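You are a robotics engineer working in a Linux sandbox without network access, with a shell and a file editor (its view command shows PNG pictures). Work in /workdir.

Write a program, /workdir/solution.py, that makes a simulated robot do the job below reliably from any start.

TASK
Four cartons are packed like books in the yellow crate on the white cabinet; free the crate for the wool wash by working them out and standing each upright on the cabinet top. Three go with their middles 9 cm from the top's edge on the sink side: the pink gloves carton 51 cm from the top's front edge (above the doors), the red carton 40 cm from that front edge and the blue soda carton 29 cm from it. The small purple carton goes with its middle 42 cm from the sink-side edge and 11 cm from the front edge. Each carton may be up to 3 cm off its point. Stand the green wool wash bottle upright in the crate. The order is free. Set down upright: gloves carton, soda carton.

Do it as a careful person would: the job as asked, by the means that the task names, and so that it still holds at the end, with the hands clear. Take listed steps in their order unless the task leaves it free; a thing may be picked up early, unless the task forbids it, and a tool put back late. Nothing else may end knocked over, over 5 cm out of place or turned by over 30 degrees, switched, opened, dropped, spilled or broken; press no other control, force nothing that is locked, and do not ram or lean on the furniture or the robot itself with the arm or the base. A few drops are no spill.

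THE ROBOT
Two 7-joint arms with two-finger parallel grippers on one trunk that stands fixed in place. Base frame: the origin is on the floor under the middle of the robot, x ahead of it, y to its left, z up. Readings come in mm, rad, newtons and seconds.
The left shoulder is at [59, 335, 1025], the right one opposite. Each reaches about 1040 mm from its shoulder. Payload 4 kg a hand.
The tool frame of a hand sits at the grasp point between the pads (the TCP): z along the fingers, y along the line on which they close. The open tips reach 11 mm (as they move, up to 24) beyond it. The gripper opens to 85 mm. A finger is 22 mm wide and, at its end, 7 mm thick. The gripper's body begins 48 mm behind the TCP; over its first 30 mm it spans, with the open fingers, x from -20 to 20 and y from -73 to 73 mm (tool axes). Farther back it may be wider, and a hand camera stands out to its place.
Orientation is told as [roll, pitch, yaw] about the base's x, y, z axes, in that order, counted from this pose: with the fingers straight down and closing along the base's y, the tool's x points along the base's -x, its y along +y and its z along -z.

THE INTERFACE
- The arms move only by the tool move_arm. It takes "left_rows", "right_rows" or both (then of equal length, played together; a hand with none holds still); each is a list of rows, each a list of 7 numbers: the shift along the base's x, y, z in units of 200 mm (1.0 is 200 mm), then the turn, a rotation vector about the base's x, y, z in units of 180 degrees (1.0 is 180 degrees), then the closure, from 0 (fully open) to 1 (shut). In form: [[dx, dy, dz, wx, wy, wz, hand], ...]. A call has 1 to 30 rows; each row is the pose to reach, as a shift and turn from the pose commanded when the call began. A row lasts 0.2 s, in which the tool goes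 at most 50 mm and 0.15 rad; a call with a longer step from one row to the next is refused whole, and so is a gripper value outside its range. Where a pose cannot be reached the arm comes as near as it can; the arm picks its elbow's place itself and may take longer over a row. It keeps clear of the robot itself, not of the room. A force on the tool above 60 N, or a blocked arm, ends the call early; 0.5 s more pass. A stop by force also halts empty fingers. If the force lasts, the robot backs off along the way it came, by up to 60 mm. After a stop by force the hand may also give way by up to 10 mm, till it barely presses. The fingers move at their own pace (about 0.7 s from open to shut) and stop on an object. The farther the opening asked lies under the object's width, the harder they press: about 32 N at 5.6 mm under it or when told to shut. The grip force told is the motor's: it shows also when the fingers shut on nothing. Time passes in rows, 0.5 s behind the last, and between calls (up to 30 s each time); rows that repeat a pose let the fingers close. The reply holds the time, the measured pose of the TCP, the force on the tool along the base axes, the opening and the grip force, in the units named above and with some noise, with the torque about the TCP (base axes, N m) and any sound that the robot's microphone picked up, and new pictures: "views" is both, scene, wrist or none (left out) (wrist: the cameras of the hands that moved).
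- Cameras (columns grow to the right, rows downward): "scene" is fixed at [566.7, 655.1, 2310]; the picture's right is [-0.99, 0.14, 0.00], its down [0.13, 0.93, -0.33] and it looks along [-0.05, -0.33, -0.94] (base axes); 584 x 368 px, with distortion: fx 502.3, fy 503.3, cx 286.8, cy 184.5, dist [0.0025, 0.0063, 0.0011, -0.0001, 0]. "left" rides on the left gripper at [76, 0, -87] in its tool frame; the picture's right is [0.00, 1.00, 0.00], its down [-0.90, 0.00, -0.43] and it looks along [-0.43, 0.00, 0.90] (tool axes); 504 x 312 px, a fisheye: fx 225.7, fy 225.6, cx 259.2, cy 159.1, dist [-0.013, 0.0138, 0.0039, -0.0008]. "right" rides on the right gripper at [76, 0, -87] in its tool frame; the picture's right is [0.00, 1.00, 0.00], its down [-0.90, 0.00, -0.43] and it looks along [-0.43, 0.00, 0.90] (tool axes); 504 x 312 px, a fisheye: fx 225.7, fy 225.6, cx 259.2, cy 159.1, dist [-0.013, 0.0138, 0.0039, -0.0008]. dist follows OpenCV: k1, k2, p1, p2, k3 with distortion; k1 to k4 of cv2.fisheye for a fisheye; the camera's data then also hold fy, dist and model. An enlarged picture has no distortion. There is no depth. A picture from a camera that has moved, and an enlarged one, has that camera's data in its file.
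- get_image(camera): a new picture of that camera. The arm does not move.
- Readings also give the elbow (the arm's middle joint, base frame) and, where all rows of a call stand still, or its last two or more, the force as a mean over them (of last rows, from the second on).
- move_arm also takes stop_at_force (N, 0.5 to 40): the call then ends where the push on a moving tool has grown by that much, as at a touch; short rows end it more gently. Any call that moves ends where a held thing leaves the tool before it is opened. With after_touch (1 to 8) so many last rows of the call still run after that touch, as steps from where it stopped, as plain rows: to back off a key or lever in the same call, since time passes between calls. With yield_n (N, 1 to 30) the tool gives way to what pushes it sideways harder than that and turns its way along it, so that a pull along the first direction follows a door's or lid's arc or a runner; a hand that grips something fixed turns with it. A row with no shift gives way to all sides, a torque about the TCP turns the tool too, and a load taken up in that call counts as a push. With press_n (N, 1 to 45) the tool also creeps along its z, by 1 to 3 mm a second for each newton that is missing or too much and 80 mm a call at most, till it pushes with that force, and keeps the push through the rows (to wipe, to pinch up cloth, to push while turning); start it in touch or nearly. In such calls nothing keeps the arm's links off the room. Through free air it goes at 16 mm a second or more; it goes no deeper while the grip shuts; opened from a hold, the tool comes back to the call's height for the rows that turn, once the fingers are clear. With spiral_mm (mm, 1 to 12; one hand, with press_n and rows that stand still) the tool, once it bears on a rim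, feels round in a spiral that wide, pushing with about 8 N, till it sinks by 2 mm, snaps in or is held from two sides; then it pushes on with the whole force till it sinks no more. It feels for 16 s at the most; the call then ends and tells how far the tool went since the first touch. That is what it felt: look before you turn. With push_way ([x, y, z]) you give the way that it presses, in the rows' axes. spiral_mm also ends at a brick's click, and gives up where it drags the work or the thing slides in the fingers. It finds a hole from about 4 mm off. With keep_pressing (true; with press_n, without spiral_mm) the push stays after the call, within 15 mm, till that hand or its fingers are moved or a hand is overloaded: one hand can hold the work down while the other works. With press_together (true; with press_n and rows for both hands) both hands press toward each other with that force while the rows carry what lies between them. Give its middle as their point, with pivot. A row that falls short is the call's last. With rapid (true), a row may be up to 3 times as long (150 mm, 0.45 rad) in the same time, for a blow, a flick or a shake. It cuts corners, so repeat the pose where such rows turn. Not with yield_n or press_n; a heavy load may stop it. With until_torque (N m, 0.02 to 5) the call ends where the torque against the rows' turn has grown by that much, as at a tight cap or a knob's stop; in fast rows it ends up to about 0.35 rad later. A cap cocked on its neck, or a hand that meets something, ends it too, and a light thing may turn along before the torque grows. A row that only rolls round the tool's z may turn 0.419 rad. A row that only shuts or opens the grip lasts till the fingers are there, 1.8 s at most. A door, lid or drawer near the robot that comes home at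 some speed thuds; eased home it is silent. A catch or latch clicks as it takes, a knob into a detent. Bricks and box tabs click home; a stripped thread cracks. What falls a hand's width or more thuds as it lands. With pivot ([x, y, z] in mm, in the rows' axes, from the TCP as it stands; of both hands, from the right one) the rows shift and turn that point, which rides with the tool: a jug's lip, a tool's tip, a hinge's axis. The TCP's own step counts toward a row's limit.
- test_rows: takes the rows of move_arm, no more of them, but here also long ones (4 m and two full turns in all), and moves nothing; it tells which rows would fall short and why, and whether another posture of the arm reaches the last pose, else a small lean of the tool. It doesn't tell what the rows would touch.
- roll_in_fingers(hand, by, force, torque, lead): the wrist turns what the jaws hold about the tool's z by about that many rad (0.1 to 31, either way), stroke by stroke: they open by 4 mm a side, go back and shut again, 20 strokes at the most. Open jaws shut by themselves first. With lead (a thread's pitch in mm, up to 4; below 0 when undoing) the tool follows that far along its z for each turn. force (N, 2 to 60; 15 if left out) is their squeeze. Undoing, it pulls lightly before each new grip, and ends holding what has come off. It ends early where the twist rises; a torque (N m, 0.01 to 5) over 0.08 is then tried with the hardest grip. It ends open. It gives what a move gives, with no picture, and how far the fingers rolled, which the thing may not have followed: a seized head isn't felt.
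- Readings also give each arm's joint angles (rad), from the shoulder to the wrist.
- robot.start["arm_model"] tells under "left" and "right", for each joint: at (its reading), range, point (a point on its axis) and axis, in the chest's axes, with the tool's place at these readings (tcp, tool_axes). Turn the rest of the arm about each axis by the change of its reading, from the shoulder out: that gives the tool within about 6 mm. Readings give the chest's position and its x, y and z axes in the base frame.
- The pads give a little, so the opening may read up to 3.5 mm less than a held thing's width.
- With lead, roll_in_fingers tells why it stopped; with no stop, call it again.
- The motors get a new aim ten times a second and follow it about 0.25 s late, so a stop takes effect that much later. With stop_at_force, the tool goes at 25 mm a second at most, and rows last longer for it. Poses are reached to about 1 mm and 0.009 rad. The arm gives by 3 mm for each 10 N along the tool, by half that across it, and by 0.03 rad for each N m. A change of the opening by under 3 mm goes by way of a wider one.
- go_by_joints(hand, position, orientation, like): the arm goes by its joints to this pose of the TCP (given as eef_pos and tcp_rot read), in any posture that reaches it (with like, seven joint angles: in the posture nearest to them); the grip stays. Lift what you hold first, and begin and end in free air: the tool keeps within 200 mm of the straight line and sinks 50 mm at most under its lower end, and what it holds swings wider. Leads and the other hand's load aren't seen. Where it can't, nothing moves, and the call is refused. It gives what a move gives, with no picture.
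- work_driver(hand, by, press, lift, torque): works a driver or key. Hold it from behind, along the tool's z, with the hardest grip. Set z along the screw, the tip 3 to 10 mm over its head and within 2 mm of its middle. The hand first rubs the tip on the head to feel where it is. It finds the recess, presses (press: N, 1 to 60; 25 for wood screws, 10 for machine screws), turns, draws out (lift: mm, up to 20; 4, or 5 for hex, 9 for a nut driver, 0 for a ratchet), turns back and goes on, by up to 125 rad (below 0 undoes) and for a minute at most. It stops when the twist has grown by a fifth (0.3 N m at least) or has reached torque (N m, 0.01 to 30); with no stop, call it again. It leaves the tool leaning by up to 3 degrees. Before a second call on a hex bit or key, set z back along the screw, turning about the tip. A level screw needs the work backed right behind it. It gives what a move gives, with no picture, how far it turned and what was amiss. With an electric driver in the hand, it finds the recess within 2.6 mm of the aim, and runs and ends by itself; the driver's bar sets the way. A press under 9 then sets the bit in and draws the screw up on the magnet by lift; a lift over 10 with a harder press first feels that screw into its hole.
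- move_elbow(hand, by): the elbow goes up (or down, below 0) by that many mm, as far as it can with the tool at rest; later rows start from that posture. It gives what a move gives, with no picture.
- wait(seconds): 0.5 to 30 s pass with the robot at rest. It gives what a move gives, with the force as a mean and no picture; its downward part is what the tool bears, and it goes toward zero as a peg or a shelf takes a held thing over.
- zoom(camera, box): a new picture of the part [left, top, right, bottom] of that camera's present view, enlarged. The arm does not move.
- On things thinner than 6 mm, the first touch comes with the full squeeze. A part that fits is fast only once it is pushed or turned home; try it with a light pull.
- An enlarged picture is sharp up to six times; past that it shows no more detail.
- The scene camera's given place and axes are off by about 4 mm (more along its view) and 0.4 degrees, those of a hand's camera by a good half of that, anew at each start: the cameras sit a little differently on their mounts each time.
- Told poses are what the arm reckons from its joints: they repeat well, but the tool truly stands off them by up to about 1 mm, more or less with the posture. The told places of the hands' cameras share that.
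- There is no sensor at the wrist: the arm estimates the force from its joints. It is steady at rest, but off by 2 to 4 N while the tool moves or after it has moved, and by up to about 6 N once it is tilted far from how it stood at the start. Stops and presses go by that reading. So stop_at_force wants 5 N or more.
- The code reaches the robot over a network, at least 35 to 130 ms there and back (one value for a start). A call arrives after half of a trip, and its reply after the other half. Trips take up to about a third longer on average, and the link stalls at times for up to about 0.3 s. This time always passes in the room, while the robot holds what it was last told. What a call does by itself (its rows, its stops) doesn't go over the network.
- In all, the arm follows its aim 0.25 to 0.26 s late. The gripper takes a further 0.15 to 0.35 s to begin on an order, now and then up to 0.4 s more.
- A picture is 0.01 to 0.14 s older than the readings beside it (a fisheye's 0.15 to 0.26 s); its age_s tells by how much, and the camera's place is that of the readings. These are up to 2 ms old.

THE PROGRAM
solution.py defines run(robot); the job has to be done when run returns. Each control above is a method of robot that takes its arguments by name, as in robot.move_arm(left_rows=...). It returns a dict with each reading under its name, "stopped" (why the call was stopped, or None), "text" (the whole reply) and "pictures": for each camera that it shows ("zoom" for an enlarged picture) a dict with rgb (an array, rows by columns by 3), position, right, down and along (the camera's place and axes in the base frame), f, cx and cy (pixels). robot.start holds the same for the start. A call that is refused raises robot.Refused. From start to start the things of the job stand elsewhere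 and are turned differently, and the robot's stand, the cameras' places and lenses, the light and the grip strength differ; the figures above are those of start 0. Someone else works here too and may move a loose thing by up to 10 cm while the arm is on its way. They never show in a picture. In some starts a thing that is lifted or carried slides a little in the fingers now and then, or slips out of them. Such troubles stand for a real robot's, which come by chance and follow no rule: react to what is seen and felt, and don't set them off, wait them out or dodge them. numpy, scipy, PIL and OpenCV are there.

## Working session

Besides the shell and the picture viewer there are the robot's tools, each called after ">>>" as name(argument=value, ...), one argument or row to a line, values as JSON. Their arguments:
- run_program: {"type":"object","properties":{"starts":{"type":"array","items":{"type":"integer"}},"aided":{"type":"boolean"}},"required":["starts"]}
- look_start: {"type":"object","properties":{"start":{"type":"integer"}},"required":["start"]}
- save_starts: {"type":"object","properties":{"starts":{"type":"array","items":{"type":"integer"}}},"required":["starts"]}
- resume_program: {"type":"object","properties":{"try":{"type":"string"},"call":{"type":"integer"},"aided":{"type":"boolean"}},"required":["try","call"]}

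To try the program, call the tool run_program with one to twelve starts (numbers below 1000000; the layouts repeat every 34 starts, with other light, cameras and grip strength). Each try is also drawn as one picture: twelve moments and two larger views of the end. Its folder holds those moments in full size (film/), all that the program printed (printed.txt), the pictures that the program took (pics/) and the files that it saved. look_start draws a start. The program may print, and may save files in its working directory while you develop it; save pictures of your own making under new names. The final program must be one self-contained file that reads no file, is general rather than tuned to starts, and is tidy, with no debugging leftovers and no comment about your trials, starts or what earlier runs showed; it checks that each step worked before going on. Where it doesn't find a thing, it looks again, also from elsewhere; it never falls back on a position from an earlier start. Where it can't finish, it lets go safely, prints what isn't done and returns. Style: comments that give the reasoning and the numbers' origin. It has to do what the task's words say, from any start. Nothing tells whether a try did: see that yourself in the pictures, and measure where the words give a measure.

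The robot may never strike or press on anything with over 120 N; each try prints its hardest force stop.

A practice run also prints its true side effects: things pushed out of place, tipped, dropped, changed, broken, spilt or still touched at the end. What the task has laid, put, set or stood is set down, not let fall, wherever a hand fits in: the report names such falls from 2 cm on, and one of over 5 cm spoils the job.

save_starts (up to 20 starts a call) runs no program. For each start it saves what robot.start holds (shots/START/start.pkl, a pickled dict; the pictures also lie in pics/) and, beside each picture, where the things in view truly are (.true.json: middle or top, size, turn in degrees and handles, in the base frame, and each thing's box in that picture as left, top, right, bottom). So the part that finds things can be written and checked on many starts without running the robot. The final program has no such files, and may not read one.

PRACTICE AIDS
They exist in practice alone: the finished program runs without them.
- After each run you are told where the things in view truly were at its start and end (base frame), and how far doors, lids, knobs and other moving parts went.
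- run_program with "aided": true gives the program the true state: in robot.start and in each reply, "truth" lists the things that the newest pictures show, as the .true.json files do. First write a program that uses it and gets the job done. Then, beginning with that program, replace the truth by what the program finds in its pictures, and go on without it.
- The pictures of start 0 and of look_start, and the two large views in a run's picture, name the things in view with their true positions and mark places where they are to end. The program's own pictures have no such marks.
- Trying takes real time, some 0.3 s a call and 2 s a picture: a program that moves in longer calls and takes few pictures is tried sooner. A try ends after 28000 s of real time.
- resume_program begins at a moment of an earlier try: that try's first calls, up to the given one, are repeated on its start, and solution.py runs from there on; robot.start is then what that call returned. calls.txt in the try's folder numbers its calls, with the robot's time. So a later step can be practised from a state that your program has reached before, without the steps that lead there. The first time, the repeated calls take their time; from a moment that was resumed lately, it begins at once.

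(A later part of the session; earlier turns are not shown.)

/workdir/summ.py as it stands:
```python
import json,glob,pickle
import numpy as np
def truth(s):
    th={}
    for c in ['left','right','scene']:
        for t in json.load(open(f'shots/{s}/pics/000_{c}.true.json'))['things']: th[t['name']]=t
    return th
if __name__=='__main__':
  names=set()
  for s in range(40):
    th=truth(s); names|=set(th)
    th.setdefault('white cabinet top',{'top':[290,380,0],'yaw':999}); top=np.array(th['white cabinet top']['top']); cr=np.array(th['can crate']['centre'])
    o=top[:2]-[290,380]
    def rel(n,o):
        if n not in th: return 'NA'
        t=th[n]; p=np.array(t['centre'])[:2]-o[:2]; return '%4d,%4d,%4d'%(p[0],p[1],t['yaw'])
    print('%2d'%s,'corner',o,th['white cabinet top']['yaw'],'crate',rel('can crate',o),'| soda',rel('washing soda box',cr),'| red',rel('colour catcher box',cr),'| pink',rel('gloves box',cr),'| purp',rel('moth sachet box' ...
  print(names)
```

```bash
cd /workdir && cat src/c_plan.py src/e_arm.py
```

```text
# ------------------------------------------------------------------ planning
# A pose of a hand is [x, y, z, heading, tilt]. The fingers close level and across the heading.
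# At tilt 0 they point down, at 90 along the heading, with the camera on the upper side.

WRIST, FOREARM, UPPER_ARM = 309.0, 314.0, 421.0     # lengths in the robot's arm model
RISE = np.array([0.0, 0.0, 1.0, 0.0, 0.0])          # 1 mm up, as a change of pose
SWING = np.array([1.0, 1.0, 1.0, 2.5, 3.5])         # about how far the hand's parts move, per unit
ROOMY = 30.0      # more clearance than this brings nothing
SAG = 15.0        # kept free under a carried thing, as it may slide in the fingers
# The arm's own weight (N) as it acts at the elbow, the wrist and the TCP, and the most moment (N mm)
# that the shoulder motor holds; fitted to what the stretched arm can lift. It is under 1 kg far out.
OWN_WEIGHT, SHOULDER_MOMENT = (18.9, 21.0, 10.8), 37200.0
# The robot's camera mast, and the beam that carries its arms.
TRUNK = [disc(80, 0, 1900), block(-100, 130, -470, 470, 0, 900)]


def tool_axes(poses):
    heading, tilt = np.moveaxis(np.radians(np.asarray(poses)[..., 3:]), -1, 0)
    ahead = np.stack([np.cos(heading), np.sin(heading), 0 * heading], axis=-1)
    sin, cos = np.sin(tilt)[..., None], np.cos(tilt)[..., None]
    return np.stack([cos * ahead + sin * UP, np.cross(ahead, UP), sin * ahead - cos * UP], axis=-1)


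def tip_reach(gap):
    """How far the fingertips stand beyond the TCP; they swing forward as they close."""
    return float(np.interp(gap, [0, 40, 60, 85], [24, 22.3, 20, 11]))


def hand_balls(gap):
    """Balls that cover the hand, as rows of x, y, z (tool axes) and radius."""
    tip, pad = tip_reach(gap), gap / 2
    finger = [(x, pad + 3.5, tip - 4, 4) for x in (-7, 7)]
    finger += [(x, pad + 6.5, tip - z, 6.5) for x in (-4.5, 4.5) for z in (13, 22, 31)]
    finger += [(0, pad + 16, tip - 50, 14), (0, pad / 2 + 37, tip / 2 - 56, 14),
               (0, pad / 3 + 46, -75, 14), (0, 25, -70, 23), (55, 24, -153, 22)]
    body = [(0, 0, -70, 23), (-36, 0, -100, 26), (52, 0, -110, 18), (80, 0, -100, 24),
            (0, 0, -115, 38), (0, 0, -150, 42)] + [(0, 0, z, 48) for z in (-190, -230, -270, -WRIST)]
    return np.array(finger + [(x, -y, z, r) for x, y, z, r in finger] + body, float)


def probe_points(thing):
    """Points that stand for a thing in a clearance test: its foot closely, the rest sparsely."""
    _, half, radius = thing.slabs[0]
    foot = grid(*(np.linspace(-side, side, int(side / 6) + 1) for side in half[:2]), 0.0)
    core = np.clip(foot, radius - half, half - radius) * [1, 1, 0]
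    beyond = np.linalg.norm(foot - core, axis=1, keepdims=True)
    foot = core + (foot - core) * np.minimum(1, radius / (beyond + 1e-9))
    return np.vstack([foot, thing.skin(45)[0]]) @ thing.turn.T + thing.place


class Reach:
    """The shape of one arm, with a given opening and load, among given obstacles."""

    def __init__(self, shoulder, gap, obstacles=(), load=None, weight=0.0, ground=None):
        self.shoulder, self.obstacles = shoulder, obstacles
        self.weights = np.add(OWN_WEIGHT, [0, 0, weight + 1.5])    # 1.5 N are kept in hand
        self.load = np.zeros((0, 3)) if load is None else load     # points in tool axes
        self.ground = ground                                       # what a load should stay over
        self.hand = np.vstack([hand_balls(gap), np.pad(self.load, ((0, 0), (0, 1)))])

    def shape(self, poses):
        """Middles and radii of the balls, and how many mm of reach are to spare."""
        axes = tool_axes(poses)
        wrist = poses[:, :3] - WRIST * axes[:, :, 2]
        span = np.linalg.norm(wrist - self.shoulder, axis=1, keepdims=True)
        along = (wrist - self.shoulder) / span
        upward = UP - along * along[:, 2:]
        upward /= np.linalg.norm(upward, axis=1, keepdims=True) + 1e-9
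        run = (span ** 2 + UPPER_ARM ** 2 - FOREARM ** 2) / (2 * span)
        bend = np.sqrt(np.maximum(UPPER_ARM ** 2 - run ** 2, 0))
        forearm = self.shoulder + run * along + bend * upward - wrist
        # The elbow is taken to be up. The arm may swing it aside, so the balls grow toward it.
        parts = np.linspace(0.2, 1, 5)
        middles = np.hstack([poses[:, None, :3] + self.hand[:, :3] @ axes.transpose(0, 2, 1),
                             wrist[:, None] + parts[:, None] * forearm[:, None]])
        radii = np.hstack([np.tile(self.hand[:, 3], (len(poses), 1)), 48 + 0.3 * bend * parts])
        # Limits: the stretched and the folded elbow, the wrist's bend of 2 rad, the shoulder's strength.
        levers = np.stack([wrist + forearm, wrist, poses[:, :3]], axis=1) - self.shoulder
        moment = np.linalg.norm(self.weights @ levers[..., :2], axis=1)
        wrist_bend = np.arccos(np.clip(-(forearm * axes[:, :, 2]).sum(axis=1) / FOREARM, -1, 1))
        spare = np.min([728 - span[:, 0], span[:, 0] - 270, (1.98 - wrist_bend) * 150,
                        (SHOULDER_MOMENT - moment) / self.weights.sum()], axis=0)
        return middles, radii, spare

    def room(self, poses):
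        """For each pose the least clearance, far below 0 if out of reach, and the reach to spare."""
        middles, radii, spare = self.shape(poses)
        least = np.minimum(ROOMY, ROOMY + 20 * spare)
        # The arm keeps its elbow clear of the robot by itself, so there only the hand counts.
        hand = slice(len(self.hand))
        least = np.minimum(least, (slab_distance(middles[:, hand], TRUNK) - radii[:, hand]).min(axis=1))
        for obstacle in self.obstacles:
            least = np.minimum(least, (obstacle.distance(middles, radii + ROOMY) - radii).min(axis=1))
        return least, spare

    def price(self, poses, need):
        """The cost of a mm of travel at each pose: more where it is tight or a fall would be bad."""
        clear, spare = self.room(poses)
        price = 1 + ((ROOMY - clear) / 7) ** 2 + 3 * ramp(spare, 25, 0)
        if self.ground is not None:
            load = poses[:, :3] + tool_axes(poses) @ self.load.mean(axis=0)
            price += np.maximum(load[:, 2] - TOP - 100, 0) / 100
            load[:, 2] = TOP - 100
            price += 3 * ramp(self.ground.distance(load), -50, 0)
        return np.where(clear < need(poses), np.inf, price)

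    def path_costs(self, paths, need):
        """Costs of paths with equally many corners, sampled every 10 mm or closer."""
        total = np.zeros(len(paths))
        for starts, ends in zip(paths.transpose(1, 0, 2), paths.transpose(1, 0, 2)[1:]):
            lengths = np.linalg.norm((ends - starts) * SWING, axis=1)
            poses = np.linspace(starts, ends, int(lengths.max() / 10) + 2)
            prices = self.price(poses.reshape(-1, 5), need).reshape(len(poses), -1)
            total += prices.mean(axis=0) * (lengths + 1)
        return total

    def route(self, start, goal):
        """Corners of a cheap, clear path between two poses, or None.

        A roadmap of random poses is searched; its edges are tested only as paths ask for them.
        """
        ends = np.array([start, goal])
        at_ends = self.room(ends)[0]

        def need(poses):
            """12 mm of clearance; less close to an end that has less itself."""
            away = np.linalg.norm((poses[:, None] - ends) * SWING, axis=-1)
            return np.minimum(12, (at_ends - 2 + 0.1 * away).min(axis=1))

        if at_ends[1] < 2 or at_ends[0] < -15:
            return None
        if self.path_costs(ends[None], need)[0] < 1.3 * (np.linalg.norm((goal - start) * SWING) + 1):
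            return ends
        # A load keeps its tilt; an empty hand may lean.
        spread = np.array([130, 150, 0, 30, 0 if len(self.load) else 15])
        random = np.random.default_rng(0)
        nodes = np.vstack([
            ends, *(np.linspace(start, goal, 6) + rise * RISE for rise in (0, 40, 80, 130, 190)),
            np.repeat(ends, 60, axis=0) + random.normal(0, 0.25, (120, 5)) * (spread + 80 * RISE),
            np.linspace(start, goal, 400) + random.normal(0, 0.4, (400, 5)) * spread
            + random.uniform(-1, 1, (400, 1)) * np.maximum(abs(goal - start) * RISE, 60 * RISE),
            random.uniform(ends.min(axis=0) - spread, ends.max(axis=0) + spread + 200 * RISE, (500, 5))])
        prices = self.price(nodes, need)
        nodes, prices = nodes[np.isfinite(prices)], prices[np.isfinite(prices)]
        lengths = np.linalg.norm((nodes[:, None] - nodes) * SWING, axis=-1) + 1
        near = lengths <= np.sort(lengths, axis=1)[:, min(18, len(nodes) - 1), None]
        costs = np.where(near | near.T, lengths * (prices[:, None] + prices) / 2, 0)
        tested = np.zeros_like(near)
        while True:
            before = dijkstra(costs, indices=0, return_predecessors=True)[1]
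            if before[1] < 0:
                return None
            path = [1]
            while path[0]:
                path.insert(0, before[path[0]])
            edges = np.array([edge for edge in zip(path, path[1:]) if not tested[edge]])
            if not len(edges):
                return self.smooth(nodes[path], need, spread, random)
            a, b = edges.T
            costs[a, b] = costs[b, a] = np.nan_to_num(self.path_costs(nodes[edges], need), posinf=0)
            tested[a, b] = tested[b, a] = True

    def smooth(self, path, need, spread, random):
        """Drops corners that aren't needed and moves the others to where the path is cheaper."""
        for size in (0.25, 0.15, 0.08):
            index = 1
            while index < len(path) - 1:
                trials = np.tile(path[index - 1:index + 2], (14, 1, 1))
                trials[1, 1] = trials[0, ::2].mean(axis=0)
                trials[2:, 1] += random.normal(0, size, (12, 5)) * (spread + 100 * RISE)
                costs = self.path_costs(trials, need)
                if costs[1] < 1.03 * costs.min():
                    path = np.delete(path, index, axis=0)
                else:
                    path[index] = trials[np.argmin(costs), 1]
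                    index += 1
        return path


# ------------------------------------------------------------------ the arms

ZERO_AXES = np.diag([-1.0, 1.0, -1.0])     # the tool's axes where tcp_rot reads zero
FULL_GAP = 85.0
# Strides in mm a row. The turn per row is a fifth of that in degrees: 7 at most, of 8.6 allowed.
TRAVEL, CARRY, CAREFUL, FEELING = 35.0, 24.0, 12.0, 4.0


class Arm:
    """One arm: its readings, and its moves along poses."""

    def __init__(self, robot, readings, side):
        self.robot, self.readings, self.side = robot, readings, side
        self.model = robot.start["arm_model"][side]
        self.shoulder = np.add(readings["chest position"], self.model["point"][1])
        self.asked = FULL_GAP      # the opening that every row repeats

    def read(self, name):
        return np.array(self.readings[f"{self.side}_{name}"], float)

    @property
    def axes(self):
        return Rotation.from_euler("xyz", self.read("tcp_rot")).as_matrix() @ ZERO_AXES

    @property
    def pose(self):
        axes = self.axes
        angles = np.arctan2([axes[0, 1], axes[2, 0]], [-axes[1, 1], -axes[2, 2]])
        return np.append(self.read("eef_pos"), np.degrees(angles))

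    def body(self):
        """The hand and both links, as something that is in the way."""
        hand = hand_balls(FULL_GAP)
        middles, elbow = self.read("eef_pos") + hand[:, :3] @ self.axes.T, self.read("elbow")
        links = [np.linspace(middles[-1], elbow, 6), np.linspace(elbow, self.shoulder, 8)]
        return Balls(np.vstack([middles, *links]), np.append(hand[:, 3], [55] * 14))

    def own(self, pose):
        """A pose that is given for the left arm, mirrored if this is the right one."""
        return np.array(pose, float) * (1 if self.side == "left" else [1, -1, 1, -1, 1])

    def is_at(self, pose):
        return np.linalg.norm((self.pose - pose) * SWING) < 15

    def rows(self, shifts, turns):
        """The argument for move_arm, from shifts in mm and rotation vectors in rad."""
        closure = np.full(len(shifts), 1 - self.asked / FULL_GAP)
        return {f"{self.side}_rows": np.column_stack([shifts / 200, turns / np.pi, closure]).tolist()}

    def rows_to(self, poses):
        return self.rows(poses[:, :3] - self.read("eef_pos"),
                         Rotation.from_matrix(tool_axes(poses) @ self.axes.T).as_rotvec())

    def play(self, rows, **options):
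        """One call of move_arm. Returns why it was stopped, or None."""
        self.readings.update(self.robot.move_arm(**rows, **options))
        return self.readings["stopped"]

    def can_follow(self, corners):
        """Whether the arm's joints allow the whole path, starting from where it is."""
        return "would fall short" not in self.robot.test_rows(**self.rows_to(np.array(corners[:30])))["text"]

    def follow(self, corners, stride, **options):
        """Goes through the poses, with half strides round each. Returns why it was stopped, or None."""
        poses = [self.pose]
        for corner in corners:
            change = corner - poses[-1]
            count = np.ceil(max(np.linalg.norm(change[:3]), 5 * np.linalg.norm(change[3:])) / stride)
            if count and np.abs(change).max() > 1:
                poses.extend(poses[-1] + np.minimum((np.arange(count + 1) + 0.5) / count, 1)[:, None] * change)
        for first in range(1, len(poses), 30):
            part = np.array(poses[first:first + 30])
            stopped = self.play(self.rows_to(part), **options)
            if stopped:
                return stopped
            if not self.is_at(part[-1]):
                raise Stuck(f"the {self.side} arm did not get to where it was sent")
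        return None

    def go(self, corners, stride=TRAVEL):
        """A move through free air, on which no stop is expected."""
        stopped = self.follow(corners, stride)
        if stopped:
            raise Stuck(stopped)

    def set_gap(self, gap):
        self.asked = gap
        self.play(self.rows(np.zeros((1, 3)), np.zeros((1, 3))))

    def holds(self, thing):
        """Empty fingers go on to the opening asked, and there the motor's force falls away."""
        return self.read("finger_gap") > grip_width(thing) - 3.5 and self.read("gripper_force") > 2.5

    def unfold(self):
        """From the start, with the fingers down: up, and the camera round to the far side."""
        still, shares = np.zeros((12, 3)), np.linspace(0, 1, 13)[1:, None]
        # 1220 mm is above all that stands near the front edge.
        rise = max(1220 - self.read("eef_pos")[2], 0)
        # The half turn goes the way that brings the last joint back toward its middle.
        roll = -np.pi * np.sign(self.model["axis"][6][2] * self.read("joint angles")[6])
        stopped = (self.play(self.rows(shares[1::2] * rise * UP, still[1::2]))
                   or self.play(self.rows(still, shares * roll * UP)))
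        if stopped:
            raise Stuck(stopped)

    def swing_to(self, pose, posture):
        """Goes by the joints, which is for high poses only. Unlike rows, it ends in a known posture."""
        orientation = Rotation.from_matrix(tool_axes(pose) @ ZERO_AXES).as_euler("xyz")
        try:
            self.readings.update(self.robot.go_by_joints(
                hand=self.side, position=pose[:3].tolist(), orientation=orientation.tolist(), like=posture))
        except self.robot.Refused:
            self.go([pose])
        if not self.is_at(pose):
            raise Stuck(f"the {self.side} arm did not get to where it was sent")
```

```bash
cd /workdir && cat src/d_world.py; cat dev.py data.py lib.py t_ov.py; ls runs
```

```text
# ------------------------------------------------------------ grasps and plans

# The tallest carton can be pinched above its neighbours; each one taken then frees the next.
ORDER = ("pink", "blue", "red", "purple", "bottle")

COLLAR = 48.0            # width of the collar under the wool wash's cap, where it is held
COLLAR_DEPTH = 53.0      # from the cap's top to just under that collar
EASING = 12.0            # a lift that takes most of a thing's weight off the top while it slides

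Aim = namedtuple("Aim", "spots costs askew")     # where a thing may go, and at which heading
Plan = namedtuple("Plan", "cost side grasp depth release")


def grip_width(thing):
    return thing.size[1] if thing.carton else COLLAR


def open_width(thing):
    """The opening on the way in: room for the cameras' error, yet slim among the neighbours."""
    return grip_width(thing) + (20 if thing.carton else 30)


def full_depth(thing, tilt):
    """How far under a thing's top the pads go: a carton must stay clear of the fingers' links."""
    if not thing.carton:
        return COLLAR_DEPTH
    return min(40.0, 49 * np.cos(np.radians(tilt)) - 9 * np.sin(np.radians(tilt)))


def grasp_pose(thing, heading, tilt, depth):
    """The pose with the pads over the thing's middle and their lowest corner `depth` under its top."""
    if thing.carton:
        heading += wrap(thing.yaw - heading, 180)
    tip, sin, cos = tip_reach(grip_width(thing)), np.sin(np.radians(tilt)), np.cos(np.radians(tilt))
    # The part of a pad that bears lies round a point 14 mm from the tip; a pad is 22 mm wide.
    x, y, z = thing.top - (tip - 14) * sin * about_z(heading)[:, 0]
    return np.array([x, y, z - depth + tip * cos + 11 * sin, heading, tilt])


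def backed(poses, distance):
    """The poses drawn back along the fingers."""
    moved = np.array(poses)
    moved[..., :3] -= distance * tool_axes(poses)[..., 2]
    return moved


def stand_off(thing, poses):
    """Where the open fingers are just clear: above a carton, in front of the bottle's cap."""
    return poses + 55 * RISE if thing.carton else backed(poses, 55)


def in_tool(pose, points):
    return (points - pose[:3]) @ tool_axes(pose)


def carried(thing, grasp, pose):
    """Where a thing taken at one pose of the hand is at another."""
    turn = tool_axes(pose) @ tool_axes(grasp).T
    return thing.at(pose[:3] + turn @ (thing.place - grasp[:3]), turn @ thing.turn)


def tightness(clear, spare):
    """A cost for a pose at which the hand works; infinite where it would touch or can't reach."""
    cost = 400 / (np.maximum(clear, 0) + 4) + 8 * ramp(spare, 35, 0)
    return np.where((clear > 2) & (spare > 0), cost, np.inf)


class World:
    """Where everything is thought to be, and what the arms could do there."""

    def __init__(self, shoulders):
        self.shoulders = shoulders
        self.things = catalogue()
        self.top = Thing("top", [block(0, TOP_SIZE[0], 0, TOP_SIZE[1], -200, 0)])
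        self.fixed = []

    def set_top(self, corner, turn):
        self.top = self.top.at(corner, turn)
        self.fixed = [fixture.at(corner, turn) for fixture in fixtures()]

    def overhead(self):
        """The fixtures that can hide a thing from a camera above them."""
        return [fixture.balls(50) for fixture in self.fixed if fixture.low[2] > 400]

    def on_top(self, from_front, from_sink):
        return self.top.place + self.top.turn @ [from_front, from_sink, 0.0]

    def others(self, key):
        return [thing for name, thing in self.things.items() if name != key and thing.place is not None]

    def obstacles(self, key=None, shut_crate=False):
        """All but one thing. To a load in transit the crate is a solid block."""
        found = self.fixed + self.others(key)
        if shut_crate:
            found = [Thing(thing.name, thing.outline).at(thing.place, thing.turn) for thing in found]
        return found

    def in_crate(self, points):
        crate = self.things["crate"]
        return np.all(np.abs((points - crate.place) @ crate.turn)[..., :2] < crate.high[:2], axis=-1)

    def floor_at(self, points):
        return TOP + FLOOR * self.in_crate(points)

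    def miss(self, key):
        """How far a carton's middle is from its point."""
        return np.linalg.norm((self.things[key].middle - self.on_top(*GOALS[key]))[:2])

    def spots_round(self, point, reach, step):
        """Places to stand on, in the crate or beside it, near a point."""
        spots = point + grid(*[np.arange(-reach, reach + 1, step)] * 2, 0)
        spots[:, 2] = self.floor_at(spots)
        return spots

    def all_spots(self):
        """Places to stand on all over the top."""
        spots = self.top.place + grid(np.arange(30, 600, 22), np.arange(30, 800, 22), 0) @ self.top.turn.T
        spots[:, 2] = self.floor_at(spots)
        return spots

    def packed(self):
        """The cartons that are in the crate, or yet to be found there."""
        return [key for key in ORDER[:4] if self.things[key].place is None or self.in_crate(self.things[key].place)]

    def bearing(self, side, point):
        x, y = (point - self.shoulders[side])[:2]
        return np.degrees(np.arctan2(y, x))

    def goal(self, key):
        """The spots at which the task wants a thing."""
        if key == "bottle":
            crate, offsets = self.things["crate"], grid((-20, 0, 20), (-30, 0, 30), 0)
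            return Aim(crate.place + offsets @ crate.turn.T, np.linalg.norm(offsets, axis=1) / 10, None)
        # Up to half of the tolerance may be spent on room; the rest is for the measuring error.
        offsets = np.array([[0, 0, 0]] + [size * about_z(angle)[:, 0] for size, step in ((7, 90), (14, 45))
                                          for angle in np.arange(0.0, 360, step)])
        # The points in the row are closer together than the cartons are long, so the two nearer
        # ones stand askew like parked cars, which also leaves room for the fingers between them.
        return Aim(self.on_top(*GOALS[key]) + offsets, np.linalg.norm(offsets, axis=1) ** 2 / 25,
                   65 if key in ("red", "blue") else None)

    def out_of_the_way(self):
        """Spots for the wool wash that are close to it, but well back from the cartons' row."""
        offsets = grid(range(380, 561, 20), range(240, 321, 20), 0)
        spots = self.top.place + offsets @ self.top.turn.T
        return Aim(spots, np.linalg.norm(spots - self.things["bottle"].place, axis=1) / 25
                   + 8 * ramp(offsets[:, 1], 280, 230), None)

    def anywhere_near(self, key, avoided):
        """Spots all over the top, the nearer to the thing the better, but not close to the avoided places."""
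        spots = self.top.place + grid(range(80, 541, 65), range(80, 721, 65), 0) @ self.top.turn.T
        for place in avoided:
            spots = spots[np.linalg.norm((spots - place)[:, :2], axis=1) > 100]
        return Aim(spots, np.linalg.norm(spots - self.things[key].place, axis=1) / 10, None)

    def finger_room(self, key, side, gap, poses):
        """The open hand's clearance from all but the thing. Closing tips reach further, so both count."""
        return np.min([Reach(self.shoulders[side], width, self.obstacles(key)).room(poses)[0]
                       for width in (gap, grip_width(self.things[key]))], axis=0)

    def grasps(self, key):
        """Ways to take an upright thing: cost, side, pose and depth of each."""
        thing, found = self.things[key], []
        packed = thing.carton and self.in_crate(thing.place)
        for side, shoulder in self.shoulders.items():
            bearing = self.bearing(side, thing.place)
            if thing.carton:
                ways = itertools.product([bearing], range(0, 60, 5))
            else:
                ways = itertools.product(bearing + np.arange(-55, 56, 5), range(40, 86, 5))
            poses = np.array([grasp_pose(thing, *way, full_depth(thing, way[1])) for way in ways])
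            arm = Reach(shoulder, open_width(thing), self.obstacles(key))
            # In the crate the neighbours only limit the depth, but the arm must be able to lift high.
            clear, spare = np.min([arm.room(stand_off(thing, poses))] + [
                arm.room(poses + rise * RISE) for rise in ((200,) if packed else (0, EASING))], axis=0)
            too_far = np.maximum(-Reach(shoulder, 0, weight=thing.weight).room(poses)[1], 0)
            costs = (tightness(clear, spare) + 0.2 * too_far + 0.06 * np.abs(poses[:, 3] - bearing)
                     + 0.15 * np.abs(poses[:, 4] - (10 if thing.carton else 60)))
            for index in np.argsort(costs)[:min(12, np.isfinite(costs).sum())]:
                depth = full_depth(thing, poses[index, 4])
                rises = np.arange(0, depth - 11 if packed else 1)
                free = self.finger_room(key, side, open_width(thing), poses[index] + np.outer(rises, RISE)) > 3.5
                if free.any():
                    rise = rises[free][0]
                    found.append((costs[index] - 0.5 * min(depth - rise, 32), side,
                                  poses[index] + rise * RISE, depth - rise))
        return found

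    def release(self, key, side, hold, aim):
        """The cost and pose of the best way to stand a thing, held at the given pose, on an aim."""
        thing = self.things[key]
        bearing = self.bearing(side, aim.spots[np.argmin(aim.costs)])
        headings = bearing - np.sign(self.shoulders[side][1]) * np.arange(-40, 81, 10)
        points = probe_points(thing)
        foot = np.append(thing.place[:2], points[:, 2].min())
        poses = np.array([[*(np.append(spot[:2], self.floor_at(spot))
                             + about_z(heading - hold[3]) @ (hold[:3] - foot)), heading, hold[4]]
                          for spot in aim.spots for heading in headings])
        # The load's foot is raised, so that what it is to stand on doesn't count as in the way.
        points[:, 2] = np.maximum(points[:, 2], foot[2] + ROOMY + FLOOR)
        shape = self.shoulders[side], open_width(thing) - 6, self.obstacles(key)
        loaded = Reach(*shape, in_tool(hold, points), thing.weight)
        costs = tightness(*np.min([loaded.room(poses), loaded.room(poses + 45 * RISE),
                                   Reach(*shape).room(stand_off(thing, poses))], axis=0))
        costs += np.repeat(aim.costs, len(headings))
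        if aim.askew:
            costs += 0.3 * np.abs(np.abs(poses[:, 3]) - aim.askew)
        else:
            costs += 0.06 * np.abs(poses[:, 3] - bearing)
        return costs.min(), poses[np.argmin(costs)]

    def plans(self, key, aim):
        """Ways to take a thing and stand it on an aim, the cheapest first."""
        found = []
        for cost, side, grasp, depth in self.grasps(key):
            more, release = self.release(key, side, grasp, aim)
            if np.isfinite(more):
                found.append(Plan(cost + more, side, grasp, depth, release))
        return sorted(found, key=lambda plan: plan.cost)

    def bottle_in_the_way(self, keys):
        """Whether the wool wash costs one of these cartons the room it needs at its point."""
        trial = copy.copy(self)
        trial.things = dict(self.things)
        for key in keys:
            plans = trial.plans(key, trial.goal(key))
            if not plans:
                return self.things["bottle"].distance(self.on_top(*GOALS[key])[None] + 50 * UP)[0] < 120
            _, side, grasp, _, release = plans[0]
            thing = trial.things[key] = carried(trial.things[key], grasp, release)
            arm = Reach(self.shoulders[side], open_width(thing), [self.things["bottle"]],
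                        in_tool(release, probe_points(thing)))
            if arm.room(np.array([release, stand_off(thing, release)]))[0].min() < 15:
                return True
        return False

    def loosening(self, key, side, hold, depth):
        """For a carton held by its very top: the sideways shift that makes most room for slim-set
        fingers to go `depth` deeper, or None if no shift is enough."""
        thing = self.things[key]
        shifts = np.outer(sorted(range(-14, 15), key=abs), np.append(tool_axes(hold)[:, 1], [0, 0]))
        points = probe_points(thing)
        points[:, 2] = np.maximum(points[:, 2], thing.place[2] + 20)
        play = np.min([other.distance(points + shifts[:, None, :3]).min(axis=1)
                       for other in self.others(key)], axis=0)
        room = np.minimum(self.finger_room(key, side, grip_width(thing) + 5, hold + shifts - depth * RISE), 3)
        room[play < min(1, play[0])] = -np.inf
        # A neighbour that is only brushed by a finger leans a little and comes back.
        return shifts[np.argmax(room)] if room.max() > -3 else None

    def look_pose(self, key, side, pose):
        """A pose behind the stand-off, as far back as there is room, with the thing well in view."""
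        thing = self.things[key]
        start = stand_off(thing, pose)
        paths = np.array([np.linspace(start, backed(start, back) + rise * RISE, 8)
                          for back, rise in ((80, 20), (80, 0), (40, 20), (40, 0), (0, 20), (0, 0))])
        arm = Reach(self.shoulders[side], open_width(thing), self.obstacles(key))
        clear = arm.room(paths.reshape(-1, 5))[0].reshape(len(paths), -1).min(axis=1)
        return paths[np.argmax(clear >= min(12, clear[-1] - 1)), -1]

    def free_route(self, side, gap, start, goal, other_arm):
        return Reach(self.shoulders[side], gap, self.obstacles() + [other_arm]).route(start, goal)

    def drawn_in(self, key, side, hold):
        """Where the arm is strong enough to lift a held thing: the pose itself, or else the best one
        to which it can slide the thing along the top. None if there is no such pose."""
        thing = self.things[key]
        points = probe_points(thing)
        points[:, 2] = np.maximum(points[:, 2], thing.place[2] + ROOMY)
        shape = self.shoulders[side], grip_width(thing), self.obstacles(key), in_tool(hold, points)
        ways = about_z(self.bearing(side, hold[:3]) + np.arange(120.0, 241, 10))[:, :, 0]
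        lengths = np.arange(0, 200, 5)
        poses = hold + np.pad(ways[:, None] * lengths[:, None], ((0, 0), (0, 0), (0, 2)))
        lifted = Reach(*shape, thing.weight).room(poses.reshape(-1, 5) + 30 * RISE)[1].reshape(len(ways), -1)
        if lifted[0, 0] > 0:
            return hold
        clear = Reach(*shape).room(poses.reshape(-1, 5) + EASING * RISE)[0].reshape(len(ways), -1)
        # Where the thing starts out close to something, it only has to get away from it.
        clear += max(8 - clear[0, 0], 0) * ramp(lengths, 80, 0)
        costs = tightness((clear + np.minimum.accumulate(clear, axis=1)) / 2, lifted) + lengths / 5
        costs[np.minimum.accumulate(clear, axis=1) < 4] = np.inf
        return poses.reshape(-1, 5)[np.argmin(costs)] if np.isfinite(costs.min()) else None

    def carry_route(self, key, side, hold, release, other_arm):
        """A path for a held thing from straight above where it is lifted to straight above the release."""
        thing, lift_off = self.things[key], self.drawn_in(key, side, hold)
        if lift_off is None:
            return None
        points = probe_points(thing)
        points[:, 2] -= SAG * ((points - thing.place) @ thing.turn[:, 2] < 1)
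        shape = self.shoulders[side], grip_width(thing)
        obstacles, load = self.obstacles(key, shut_crate=True), in_tool(hold, points)
        ends = []
        for pose in (lift_off, release):
            # In the crate the way is straight up or down, past the rim and the other cartons.
            beside = [other for other in obstacles if self.in_crate(pose[:3]) and self.in_crate(other.place)]
            poses = pose + np.arange(0, 260, 3)[:, None] * RISE
            ends.append(poses[np.argmax(Reach(*shape, beside + [self.top], load).room(poses)[0] > 14)])
        return Reach(*shape, obstacles + [other_arm], load, thing.weight, self.top).route(*ends)


# ================= development wrapper (not part of the final program) =================
import pickle as _pk, time as _tm, traceback as _tb, builtins as _bi
_N={'pink':'gloves box','red':'colour catcher box','blue':'washing soda box','purple':'moth sachet box','bottle':'wool wash bottle','crate':'can crate','ammonia':'ammonia bottle','jug':'bleach jug'}
_K={v:k for k,v in _N.items()}; _f=open('log.txt','w'); _L=[]; _T={}; _S={'clock':0,'tag':[]}
np.set_printoptions(precision=1,suppress=True,linewidth=250)
def _log(*a): _f.write('%5.1f '%_S['clock']+' '.join(str(x) for x in a)+'\n'); _f.flush()
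def print(*a): _bi.print(*a); _log('PRINT',*a)
def _truth(r):
    for t in r.get('truth') or []:
        if t['name'] in _K and 'centre' in t: _T[_K[t['name']]]=dict(t,clock=r.get('clock',_S['clock']))
class _Proxy:
    def __init__(s,r): s._r=r; s.start=r.start; s.Refused=r.Refused; _truth(r.start); s.n=0
    def __getattr__(s,name):
        def call(**kw):
            r=getattr(s._r,name)(**kw); s.n+=1; _S['clock']=r.get('clock',_S['clock']); _truth(r); tag='/'.join(_S['tag'])
            _L.append((tag,dict(r)))
            if name=='test_rows':
                if 'fall short' in r['text']: _log('#%d'%s.n,tag,'TEST',r['text'][:200])
            elif name not in('get_image',):
                h=kw.get('hand') or ('left' if 'left_rows' in kw else 'right'); R=Rotation.from_euler('xyz',r[h+'_tcp_rot']).as_matrix()@ZERO_AXES
                _log('#%d'%s.n,tag,h[0],len(kw.get(h+'_rows',[])),np.round(r[h+'_eef_pos']).astype(int),'%d/%d'%tuple(np.degrees(np.arctan2([R[0,1],R[2,0]],[-R[1,1],-R[2,2]])).round()),'F',np.round(r[h+'_wrist_force']).astype(int),'g',r[h+'_finger_gap'],r[h+'_gripper_force'],'q',np.round(r[h+'_joint angles'],1),(r['stopped'] or '')[16:70],r.get('heard',''))
            return r
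        return call
def _err(job,k):
    th=job.things[k]; t=_T.get(k)
    if th.place is None: return k+' none'
    if t is None: return '%s at %s y%d'%(k,th.place.round(),th.yaw)
    yaw=t['yaw']+(90 if k=='crate' else 0); p=np.array(t['centre'],float)
    if k=='bottle' and t['tilt']<20: p+=5*about_z(yaw)[:,0]+[0,0,17.5]
    e=th.middle-p
    return '%s err %s y%d lean %d/%d%s'%(k,e if k in GOALS or k=='bottle' else e[:2],wrap(th.yaw-yaw,180) if k!='ammonia' else 0,th.lean,t['tilt'],' OLD' if _S['clock']-t['clock']>4 else '')
def _wrap(cls,name,after=None):
    fn=getattr(cls,name)
    def w(self,*a,**k):
        key=getattr(self,'key',None) or next((x for x in a if isinstance(x,str)),None); _S['tag'].append(name if name!='move' else key)
        try:
            r=fn(self,*a,**k)
            if after: after(self,key,r,a)
            return r
        except Stuck as e: _log('   STUCK in',name,e); raise
        finally: _S['tag'].pop()
    setattr(cls,name,w)
_conv=convincing
def convincing(e,t): _S['sup']='sup %.2f den %.2f'%e.support(t); return _conv(e,t)
for _n in('move','approach','park','make_ready','grasp','loosen','let_go','look_into_crate','stand_back','find_again'): _wrap(Job,_n)
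for _n in('lift','set_down','put_anywhere'): _wrap(Grip,_n)
_wrap(Eyes,'notice_moves')
_wrap(Eyes,'search',lambda j,k,r,a:_log('   search','/'.join(_S['tag'][-3:-1]),r,_err(j,k),_S['sup']))
_wrap(Eyes,'locate',lambda j,k,r,a:_log('   locate',_err(j,k),_S['sup'],'miss %d'%j.world.miss(k) if k in GOALS else ''))
_wrap(Eyes,'find_room',lambda j,k,r,a:_log('   top',j.world.top.place,'%.2f'%j.world.top.yaw))
_wrap(Job,'choose',lambda j,k,r,a:_log('   plan',r[0].side,'%.0f'%r[0].cost,r[0].grasp,'d%d'%r[0].depth,r[0].release))
_wrap(Grip,'slide',lambda g,k,r,a:_log('   slide %.1f'%r,_err(g.world,k)))
_run=run
def run(robot):
    try: _run(_Proxy(robot))
    except Exception: _log(_tb.format_exc()); _bi.print(_tb.format_exc()[-600:])
    _pk.dump(_L,open('log.pkl','wb'))
"""Offline data: every saved picture with the truth that goes with it."""
import pickle,glob,json,numpy as np
N={'pink':'gloves box','red':'colour catcher box','blue':'washing soda box','purple':'moth sachet box','bottle':'wool wash bottle','crate':'can crate','ammonia':'ammonia bottle','jug':'bleach jug'}
K={v:k for k,v in N.items()}
from summ import truth
def corner(s):
    s%=34
    if s==23: return np.array([320.,-300])
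    if s==31: return np.array([320.,-250])
    return np.array(truth(s)['white cabinet top']['top'][:2])-[300,400]
def layout(s): return {K[n]:t for n,t in truth(s%34).items() if n in K}
def shots():
    for s in range(40):
        st=pickle.load(open(f'shots/{s}/start.pkl','rb'))
        for c,p in st['pictures'].items(): yield dict(start=s,tag='start',cam=c,pic=p,T=layout(s),rep=st,seen=set(layout(s)))
def run(d):
    s=int(d.split('start')[1]); T=layout(s); last={}
    for i,(tag,r) in enumerate(pickle.load(open(d+'/log.pkl','rb'))):
        seen=set(); last={**last,**r}
        for t in r.get('truth',[]) or []:
            if t['name'] in K and 'centre' in t: T={**T,K[t['name']]:t}; seen.add(K[t['name']])
        for c,p in (r.get('pictures') or {}).items(): yield dict(start=s,tag=tag,cam=c,pic=p,T=T,rep=last,seen=seen,i=i,dir=d)
def runs(pat):
    for d in sorted(glob.glob('runs/'+pat)):
        if glob.glob(d+'/log.pkl'): yield from run(d)
import glob
def load(last='z'):
    g={}
    exec(compile(''.join(open(f).read() for f in sorted(glob.glob('/workdir/src/*.py')) if f.split('/')[-1][0]<=last),'sol','exec'),g); return g
import lib,sys; globals().update(lib.load('b'))
from data import *; from t_survey import true_pose; from viz import outline; from mont import mont
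ims=[]
for spec in sys.argv[2:]:
    d,i=spec.split(':'); x=list(run('runs/'+d))[int(i)]; v=View(x['pic']); im=cv2.resize(x['pic']['rgb'][...,::-1],None,fx=2,fy=2,interpolation=cv2.INTER_CUBIC); C=catalogue()
    for k in sys.argv[1].split(','): p,y=true_pose(k,x['T'][k]); outline(im,v,C[k].at(p,about_z(y)),(255,0,255),2)
    u,w=v.pixels((C[k].at(p,about_z(y)).middle+[0,0,40]-v.eye)@v.axes); u=int(np.clip(2*u-230,0,im.shape[1]-460)); w=int(np.clip(2*w-230,0,im.shape[0]-460)); ims.append(im[w:w+460,u:u+460])
cv2.imwrite('v/ov.png',mont(ims,3))
003_start0
004_start2
005_start2
005_start9
006_start35
006_start36
006_start43
006_start47
006_start58
006_start59
006_start62
006_start63
006_start69
006_start70
006_start93
006_start96
007_start100
007_start102
007_start109
007_start112
007_start116
007_start125
008_start108
008_start117
008_start125
008_start133
008_start134
008_start135
009_start0
009_start32
009_start59
009_start7
010_start7
011_start10
011_start11
011_start16
011_start21
011_start32
011_start7
```

```bash
cd /workdir; grep -h "search\|PRINT\|STUCK" runs/011_start7/log.txt | cut -c1-170 | head -70; cat t_survey.py viz.py mont.py summ.py
```

```text
 22.4    search find_room True ammonia err [-0.6 -0.1] y0 lean 0/0 OLD sup 0.61 den 0.09
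 22.4    search find_room True jug err [-1.  3.] y9 lean 0/0 sup 0.75 den 0.08
 22.4    search find_room True crate err [-2.8  3.1] y0 lean 0/0 sup 0.85 den 0.16
 22.4    search find_room True bottle err [ 1.5 -0.3  0. ] y-2 lean 0/0 sup 0.83 den 0.08
 34.9    search look_into_crate True pink err [-1.3  1.8  0. ] y0 lean 0/0 sup 0.99 den 0.05
 34.9    search look_into_crate True blue err [-0.7 -1.2  0. ] y0 lean 0/0 sup 0.69 den 0.07
 34.9    search look_into_crate True red err [-1.9  2.4  0. ] y0 lean 0/0 sup 0.97 den 0.10
 34.9    search look_into_crate True purple err [-0.   1.8  0. ] y1 lean 0/0 sup 0.64 den 0.01
 44.6    search approach/notice_moves True bottle err [ 33.7 -31.6   0. ] y-50 lean 0/0 sup 0.24 den 0.05
118.4    search blue/notice_moves True pink err [-6.8 46.5  0. ] y-55 lean 0/0 sup 0.40 den 0.00
129.3    STUCK in choose no clear way to move the pink gloves carton
129.3    STUCK in approach no clear way to move the pink gloves carton
129.3    STUCK in move no clear way to move the pink gloves carton
129.3 PRINT Trouble: no clear way to move the pink gloves carton.
129.3    STUCK in choose no clear way to move the pink gloves carton
129.3    STUCK in approach no clear way to move the pink gloves carton
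129.3    STUCK in move no clear way to move the pink gloves carton
129.3 PRINT Trouble: no clear way to move the pink gloves carton.
129.3    STUCK in choose no clear way to move the pink gloves carton
129.3    STUCK in approach no clear way to move the pink gloves carton
129.3    STUCK in move no clear way to move the pink gloves carton
129.3 PRINT Trouble: no clear way to move the pink gloves carton.
129.3    STUCK in choose no clear way to move the pink gloves carton
129.3    STUCK in approach no clear way to move the pink gloves carton
129.3    STUCK in move no clear way to move the pink gloves carton
129.3 PRINT Trouble: no clear way to move the pink gloves carton.
129.3    STUCK in choose no clear way to move the pink gloves carton
129.3    STUCK in approach no clear way to move the pink gloves carton
129.3    STUCK in move no clear way to move the pink gloves carton
129.3 PRINT Trouble: no clear way to move the pink gloves carton.
138.8    search approach/notice_moves True pink err [-62.7  18.5   0. ] y-60 lean 0/0 sup 0.23 den 0.00
138.8    STUCK in choose no clear way to move the red carton
138.8    STUCK in approach no clear way to move the red carton
138.8    STUCK in move no clear way to move the red carton
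138.8 PRINT Trouble: no clear way to move the red carton.
144.7    search look_into_crate True red err [-1.   0.7  0. ] y0 lean 0/0 sup 0.90 den 0.00
144.7    search look_into_crate True purple err [0.2 2.4 0. ] y-3 lean 0/0 sup 0.75 den 0.01
144.7    STUCK in choose no clear way to move the red carton
144.7    STUCK in approach no clear way to move the red carton
144.7    STUCK in move no clear way to move the red carton
144.7 PRINT Trouble: no clear way to move the red carton.
150.5    search look_into_crate True red err [-2.   1.1  0. ] y0 lean 0/0 sup 0.91 den 0.00
150.5    search look_into_crate True purple err [-0.4  3.   0. ] y-2 lean 0/0 sup 0.75 den 0.01
150.5    STUCK in choose no clear way to move the red carton
150.5    STUCK in approach no clear way to move the red carton
150.5    STUCK in move no clear way to move the red carton
150.5 PRINT Trouble: no clear way to move the red carton.
156.4    search look_into_crate True red err [-1.1  0.8  0. ] y0 lean 0/0 sup 0.92 den 0.00
156.4    search look_into_crate True purple err [-0.   2.4  0. ] y-1 lean 0/0 sup 0.76 den 0.00
156.4    STUCK in choose no clear way to move the red carton
156.4    STUCK in approach no clear way to move the red carton
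156.4    STUCK in move no clear way to move the red carton
156.4 PRINT Trouble: no clear way to move the red carton.
162.5    search look_into_crate True red err [-1.7  1.4  0. ] y0 lean 0/0 sup 0.91 den 0.00
162.5    search look_into_crate True purple err [0.3 3.8 0. ] y-2 lean 0/0 sup 0.76 den 0.00
162.5    STUCK in choose no clear way to move the red carton
162.5    STUCK in approach no clear way to move the red carton
162.5    STUCK in move no clear way to move the red carton
162.5 PRINT Trouble: no clear way to move the red carton.
168.8    search look_into_crate True red err [-1.5  0.2  0. ] y0 lean 0/0 sup 0.92 den 0.00
168.8    search look_into_crate True purple err [0.3 2.6 0. ] y-3 lean 0/0 sup 0.74 den 0.01
168.8    STUCK in choose no clear way to move the red carton
168.8    STUCK in approach no clear way to move the red carton
168.8    STUCK in move no clear way to move the red carton
168.8 PRINT Trouble: no clear way to move the red carton.
175.1    search look_into_crate True red err [-2.3  1.4  0. ] y0 lean 0/0 sup 0.91 den 0.00
175.1    search look_into_crate True purple err [-1.1  3.3  0. ] y-2 lean 0/0 sup 0.75 den 0.01
208.5    STUCK in choose no clear way to move the wool wash bottle
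208.5    STUCK in approach no clear way to move the wool wash bottle
208.5    STUCK in move no clear way to move the wool wash bottle
import lib,sys,time; globals().update(lib.load('b'))
from data import *
def true_pose(k,t):
    yaw=t['yaw']+(90 if k=='crate' else 0); p=np.array([*t['centre'][:2],t['foot_top_z'][0]])
    if k=='bottle': p+=5*about_z(yaw)[:,0]
    return p,yaw
if __name__=='__main__':
  for d in sorted(glob.glob('runs/008*'))+['runs/007_start%d'%s for s in (102,109,112,116)]:
    D=[x for x in run(d) if x['tag'] in('down','over') or (x['tag']=='start' and x['cam']!='scene')]; s=D[0]['start']; T=layout(s)
    t0=time.time(); V=[View(x['pic']) for x in D]; C=catalogue(); out=[]; found=[]
    for k,th in C.items():
        z=TOP+th.high[2]/2+(FLOOR if k in GOALS else 0)
        if k in('crate','ammonia','jug'): spots=grid(np.arange(300,1000,30),np.arange(-450,800,30),z)
        elif k in GOALS: spots=grid(np.arange(-80,81,15),np.arange(-110,111,10),0)+[*C['crate'].place[:2],z]
        else: spots=grid(np.arange(30,600,22),np.arange(30,800,22),0)+[*o[:2],z]
        E=Evidence(th,V,found); sc,C[k]=E.search(spots,about_z(np.arange(0,180,30.) if k!='ammonia' else np.zeros(1)),found); found.append(C[k])
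        p,yaw=true_pose(k,T[k]); e=C[k].place-p
        out.append('%s %d,%d,%d (%.1f %.2f)'%(k[:3],*e[:2].round(),wrap(C[k].yaw-yaw,180) if k!='ammonia' else 0,*E.support(C[k])))
        if k=='crate':
            t1=time.time(); o,R,sh=find_top(V,C[k]); out.append('TOP %d,%d,%.2f sh%.1f %.1fs'%(*(o[:2]-corner(s)).round(),np.degrees(np.arcsin(R[1,0])),sh,time.time()-t1))
    print(s,'%.0fs'%(time.time()-t0),' | '.join(out),flush=True)
import cv2,numpy as np
PAL={'pink':(255,130,190),'red':(220,0,0),'blue':(0,60,255),'purple':(130,0,200),'green':(0,200,0),'lemon':(255,255,150),'yellow':(230,160,0)}
def masks(v):
    im=np.repeat((np.clip((v.value-0.18)/0.14,0,1)*110)[...,None],3,2).astype(np.uint8)
    for c,col in PAL.items(): im[v.masks[c]]=col
    return im[...,::-1].copy()
def outline(im,v,th,col=(255,255,255),k=1):
    P=th.skin(4)[0]@th.turn.T+th.place; seen=(P-v.eye)@v.axes
    if seen[:,2].min()<5: seen=seen[seen[:,2]>5]
    if not len(seen): return
    u,w=v.pixels(seen); m=np.zeros(im.shape[:2],np.uint8); r=max(1,int(3*k*v.picture['f']/np.linalg.norm(th.middle-v.eye)))
    ok=(u*k>=0)&(w*k>=0)&(u*k<im.shape[1]-1)&(w*k<im.shape[0]-1); m[np.round(w[ok]*k).astype(int),np.round(u[ok]*k).astype(int)]=1
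    m=cv2.morphologyEx(m,cv2.MORPH_CLOSE,np.ones((4*r+1,4*r+1),np.uint8)); cv2.drawContours(im,cv2.findContours(m,cv2.RETR_EXTERNAL,cv2.CHAIN_APPROX_SIMPLE)[0],-1,col,1)
import sys,cv2,numpy as np
def mont(ims,cols):
    h=max(i.shape[0] for i in ims); w=max(i.shape[1] for i in ims)
    rows=(len(ims)+cols-1)//cols
    M=np.zeros((rows*h,cols*w,3),np.uint8)
    for i,im in enumerate(ims): M[i//cols*h:i//cols*h+im.shape[0],i%cols*w:i%cols*w+im.shape[1]]=im
    return M
if __name__=='__main__':
    out,cols,d=sys.argv[1],int(sys.argv[2]),sys.argv[3]
    ims=[]
    for n in sys.argv[4:]:
        im=cv2.imread(f'{d}/{n}.png'); cv2.putText(im,n,(5,18),0,0.6,(0,0,255),2); ims.append(im)
    cv2.imwrite(out,mont(ims,cols))
import json,glob,pickle
import numpy as np
def truth(s):
    th={}
    for c in ['left','right','scene']:
        for t in json.load(open(f'shots/{s}/pics/000_{c}.true.json'))['things']: th[t['name']]=t
    return th
if __name__=='__main__':
  names=set()
  for s in range(40):
    th=truth(s); names|=set(th)
    th.setdefault('white cabinet top',{'top':[290,380,0],'yaw':999}); top=np.array(th['white cabinet top']['top']); cr=np.array(th['can crate']['centre'])
    o=top[:2]-[290,380]
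    def rel(n,o):
        if n not in th: return 'NA'
        t=th[n]; p=np.array(t['centre'])[:2]-o[:2]; return '%4d,%4d,%4d'%(p[0],p[1],t['yaw'])
    print('%2d'%s,'corner',o,th['white cabinet top']['yaw'],'crate',rel('can crate',o),'| soda',rel('washing soda box',cr),'| red',rel('colour catcher box',cr),'| pink',rel('gloves box',cr),'| purp',rel('moth sachet box',cr),'| amm',rel('ammonia bottle',cr),'| wool',rel('wool wash bottle',o))
  print(names)
```

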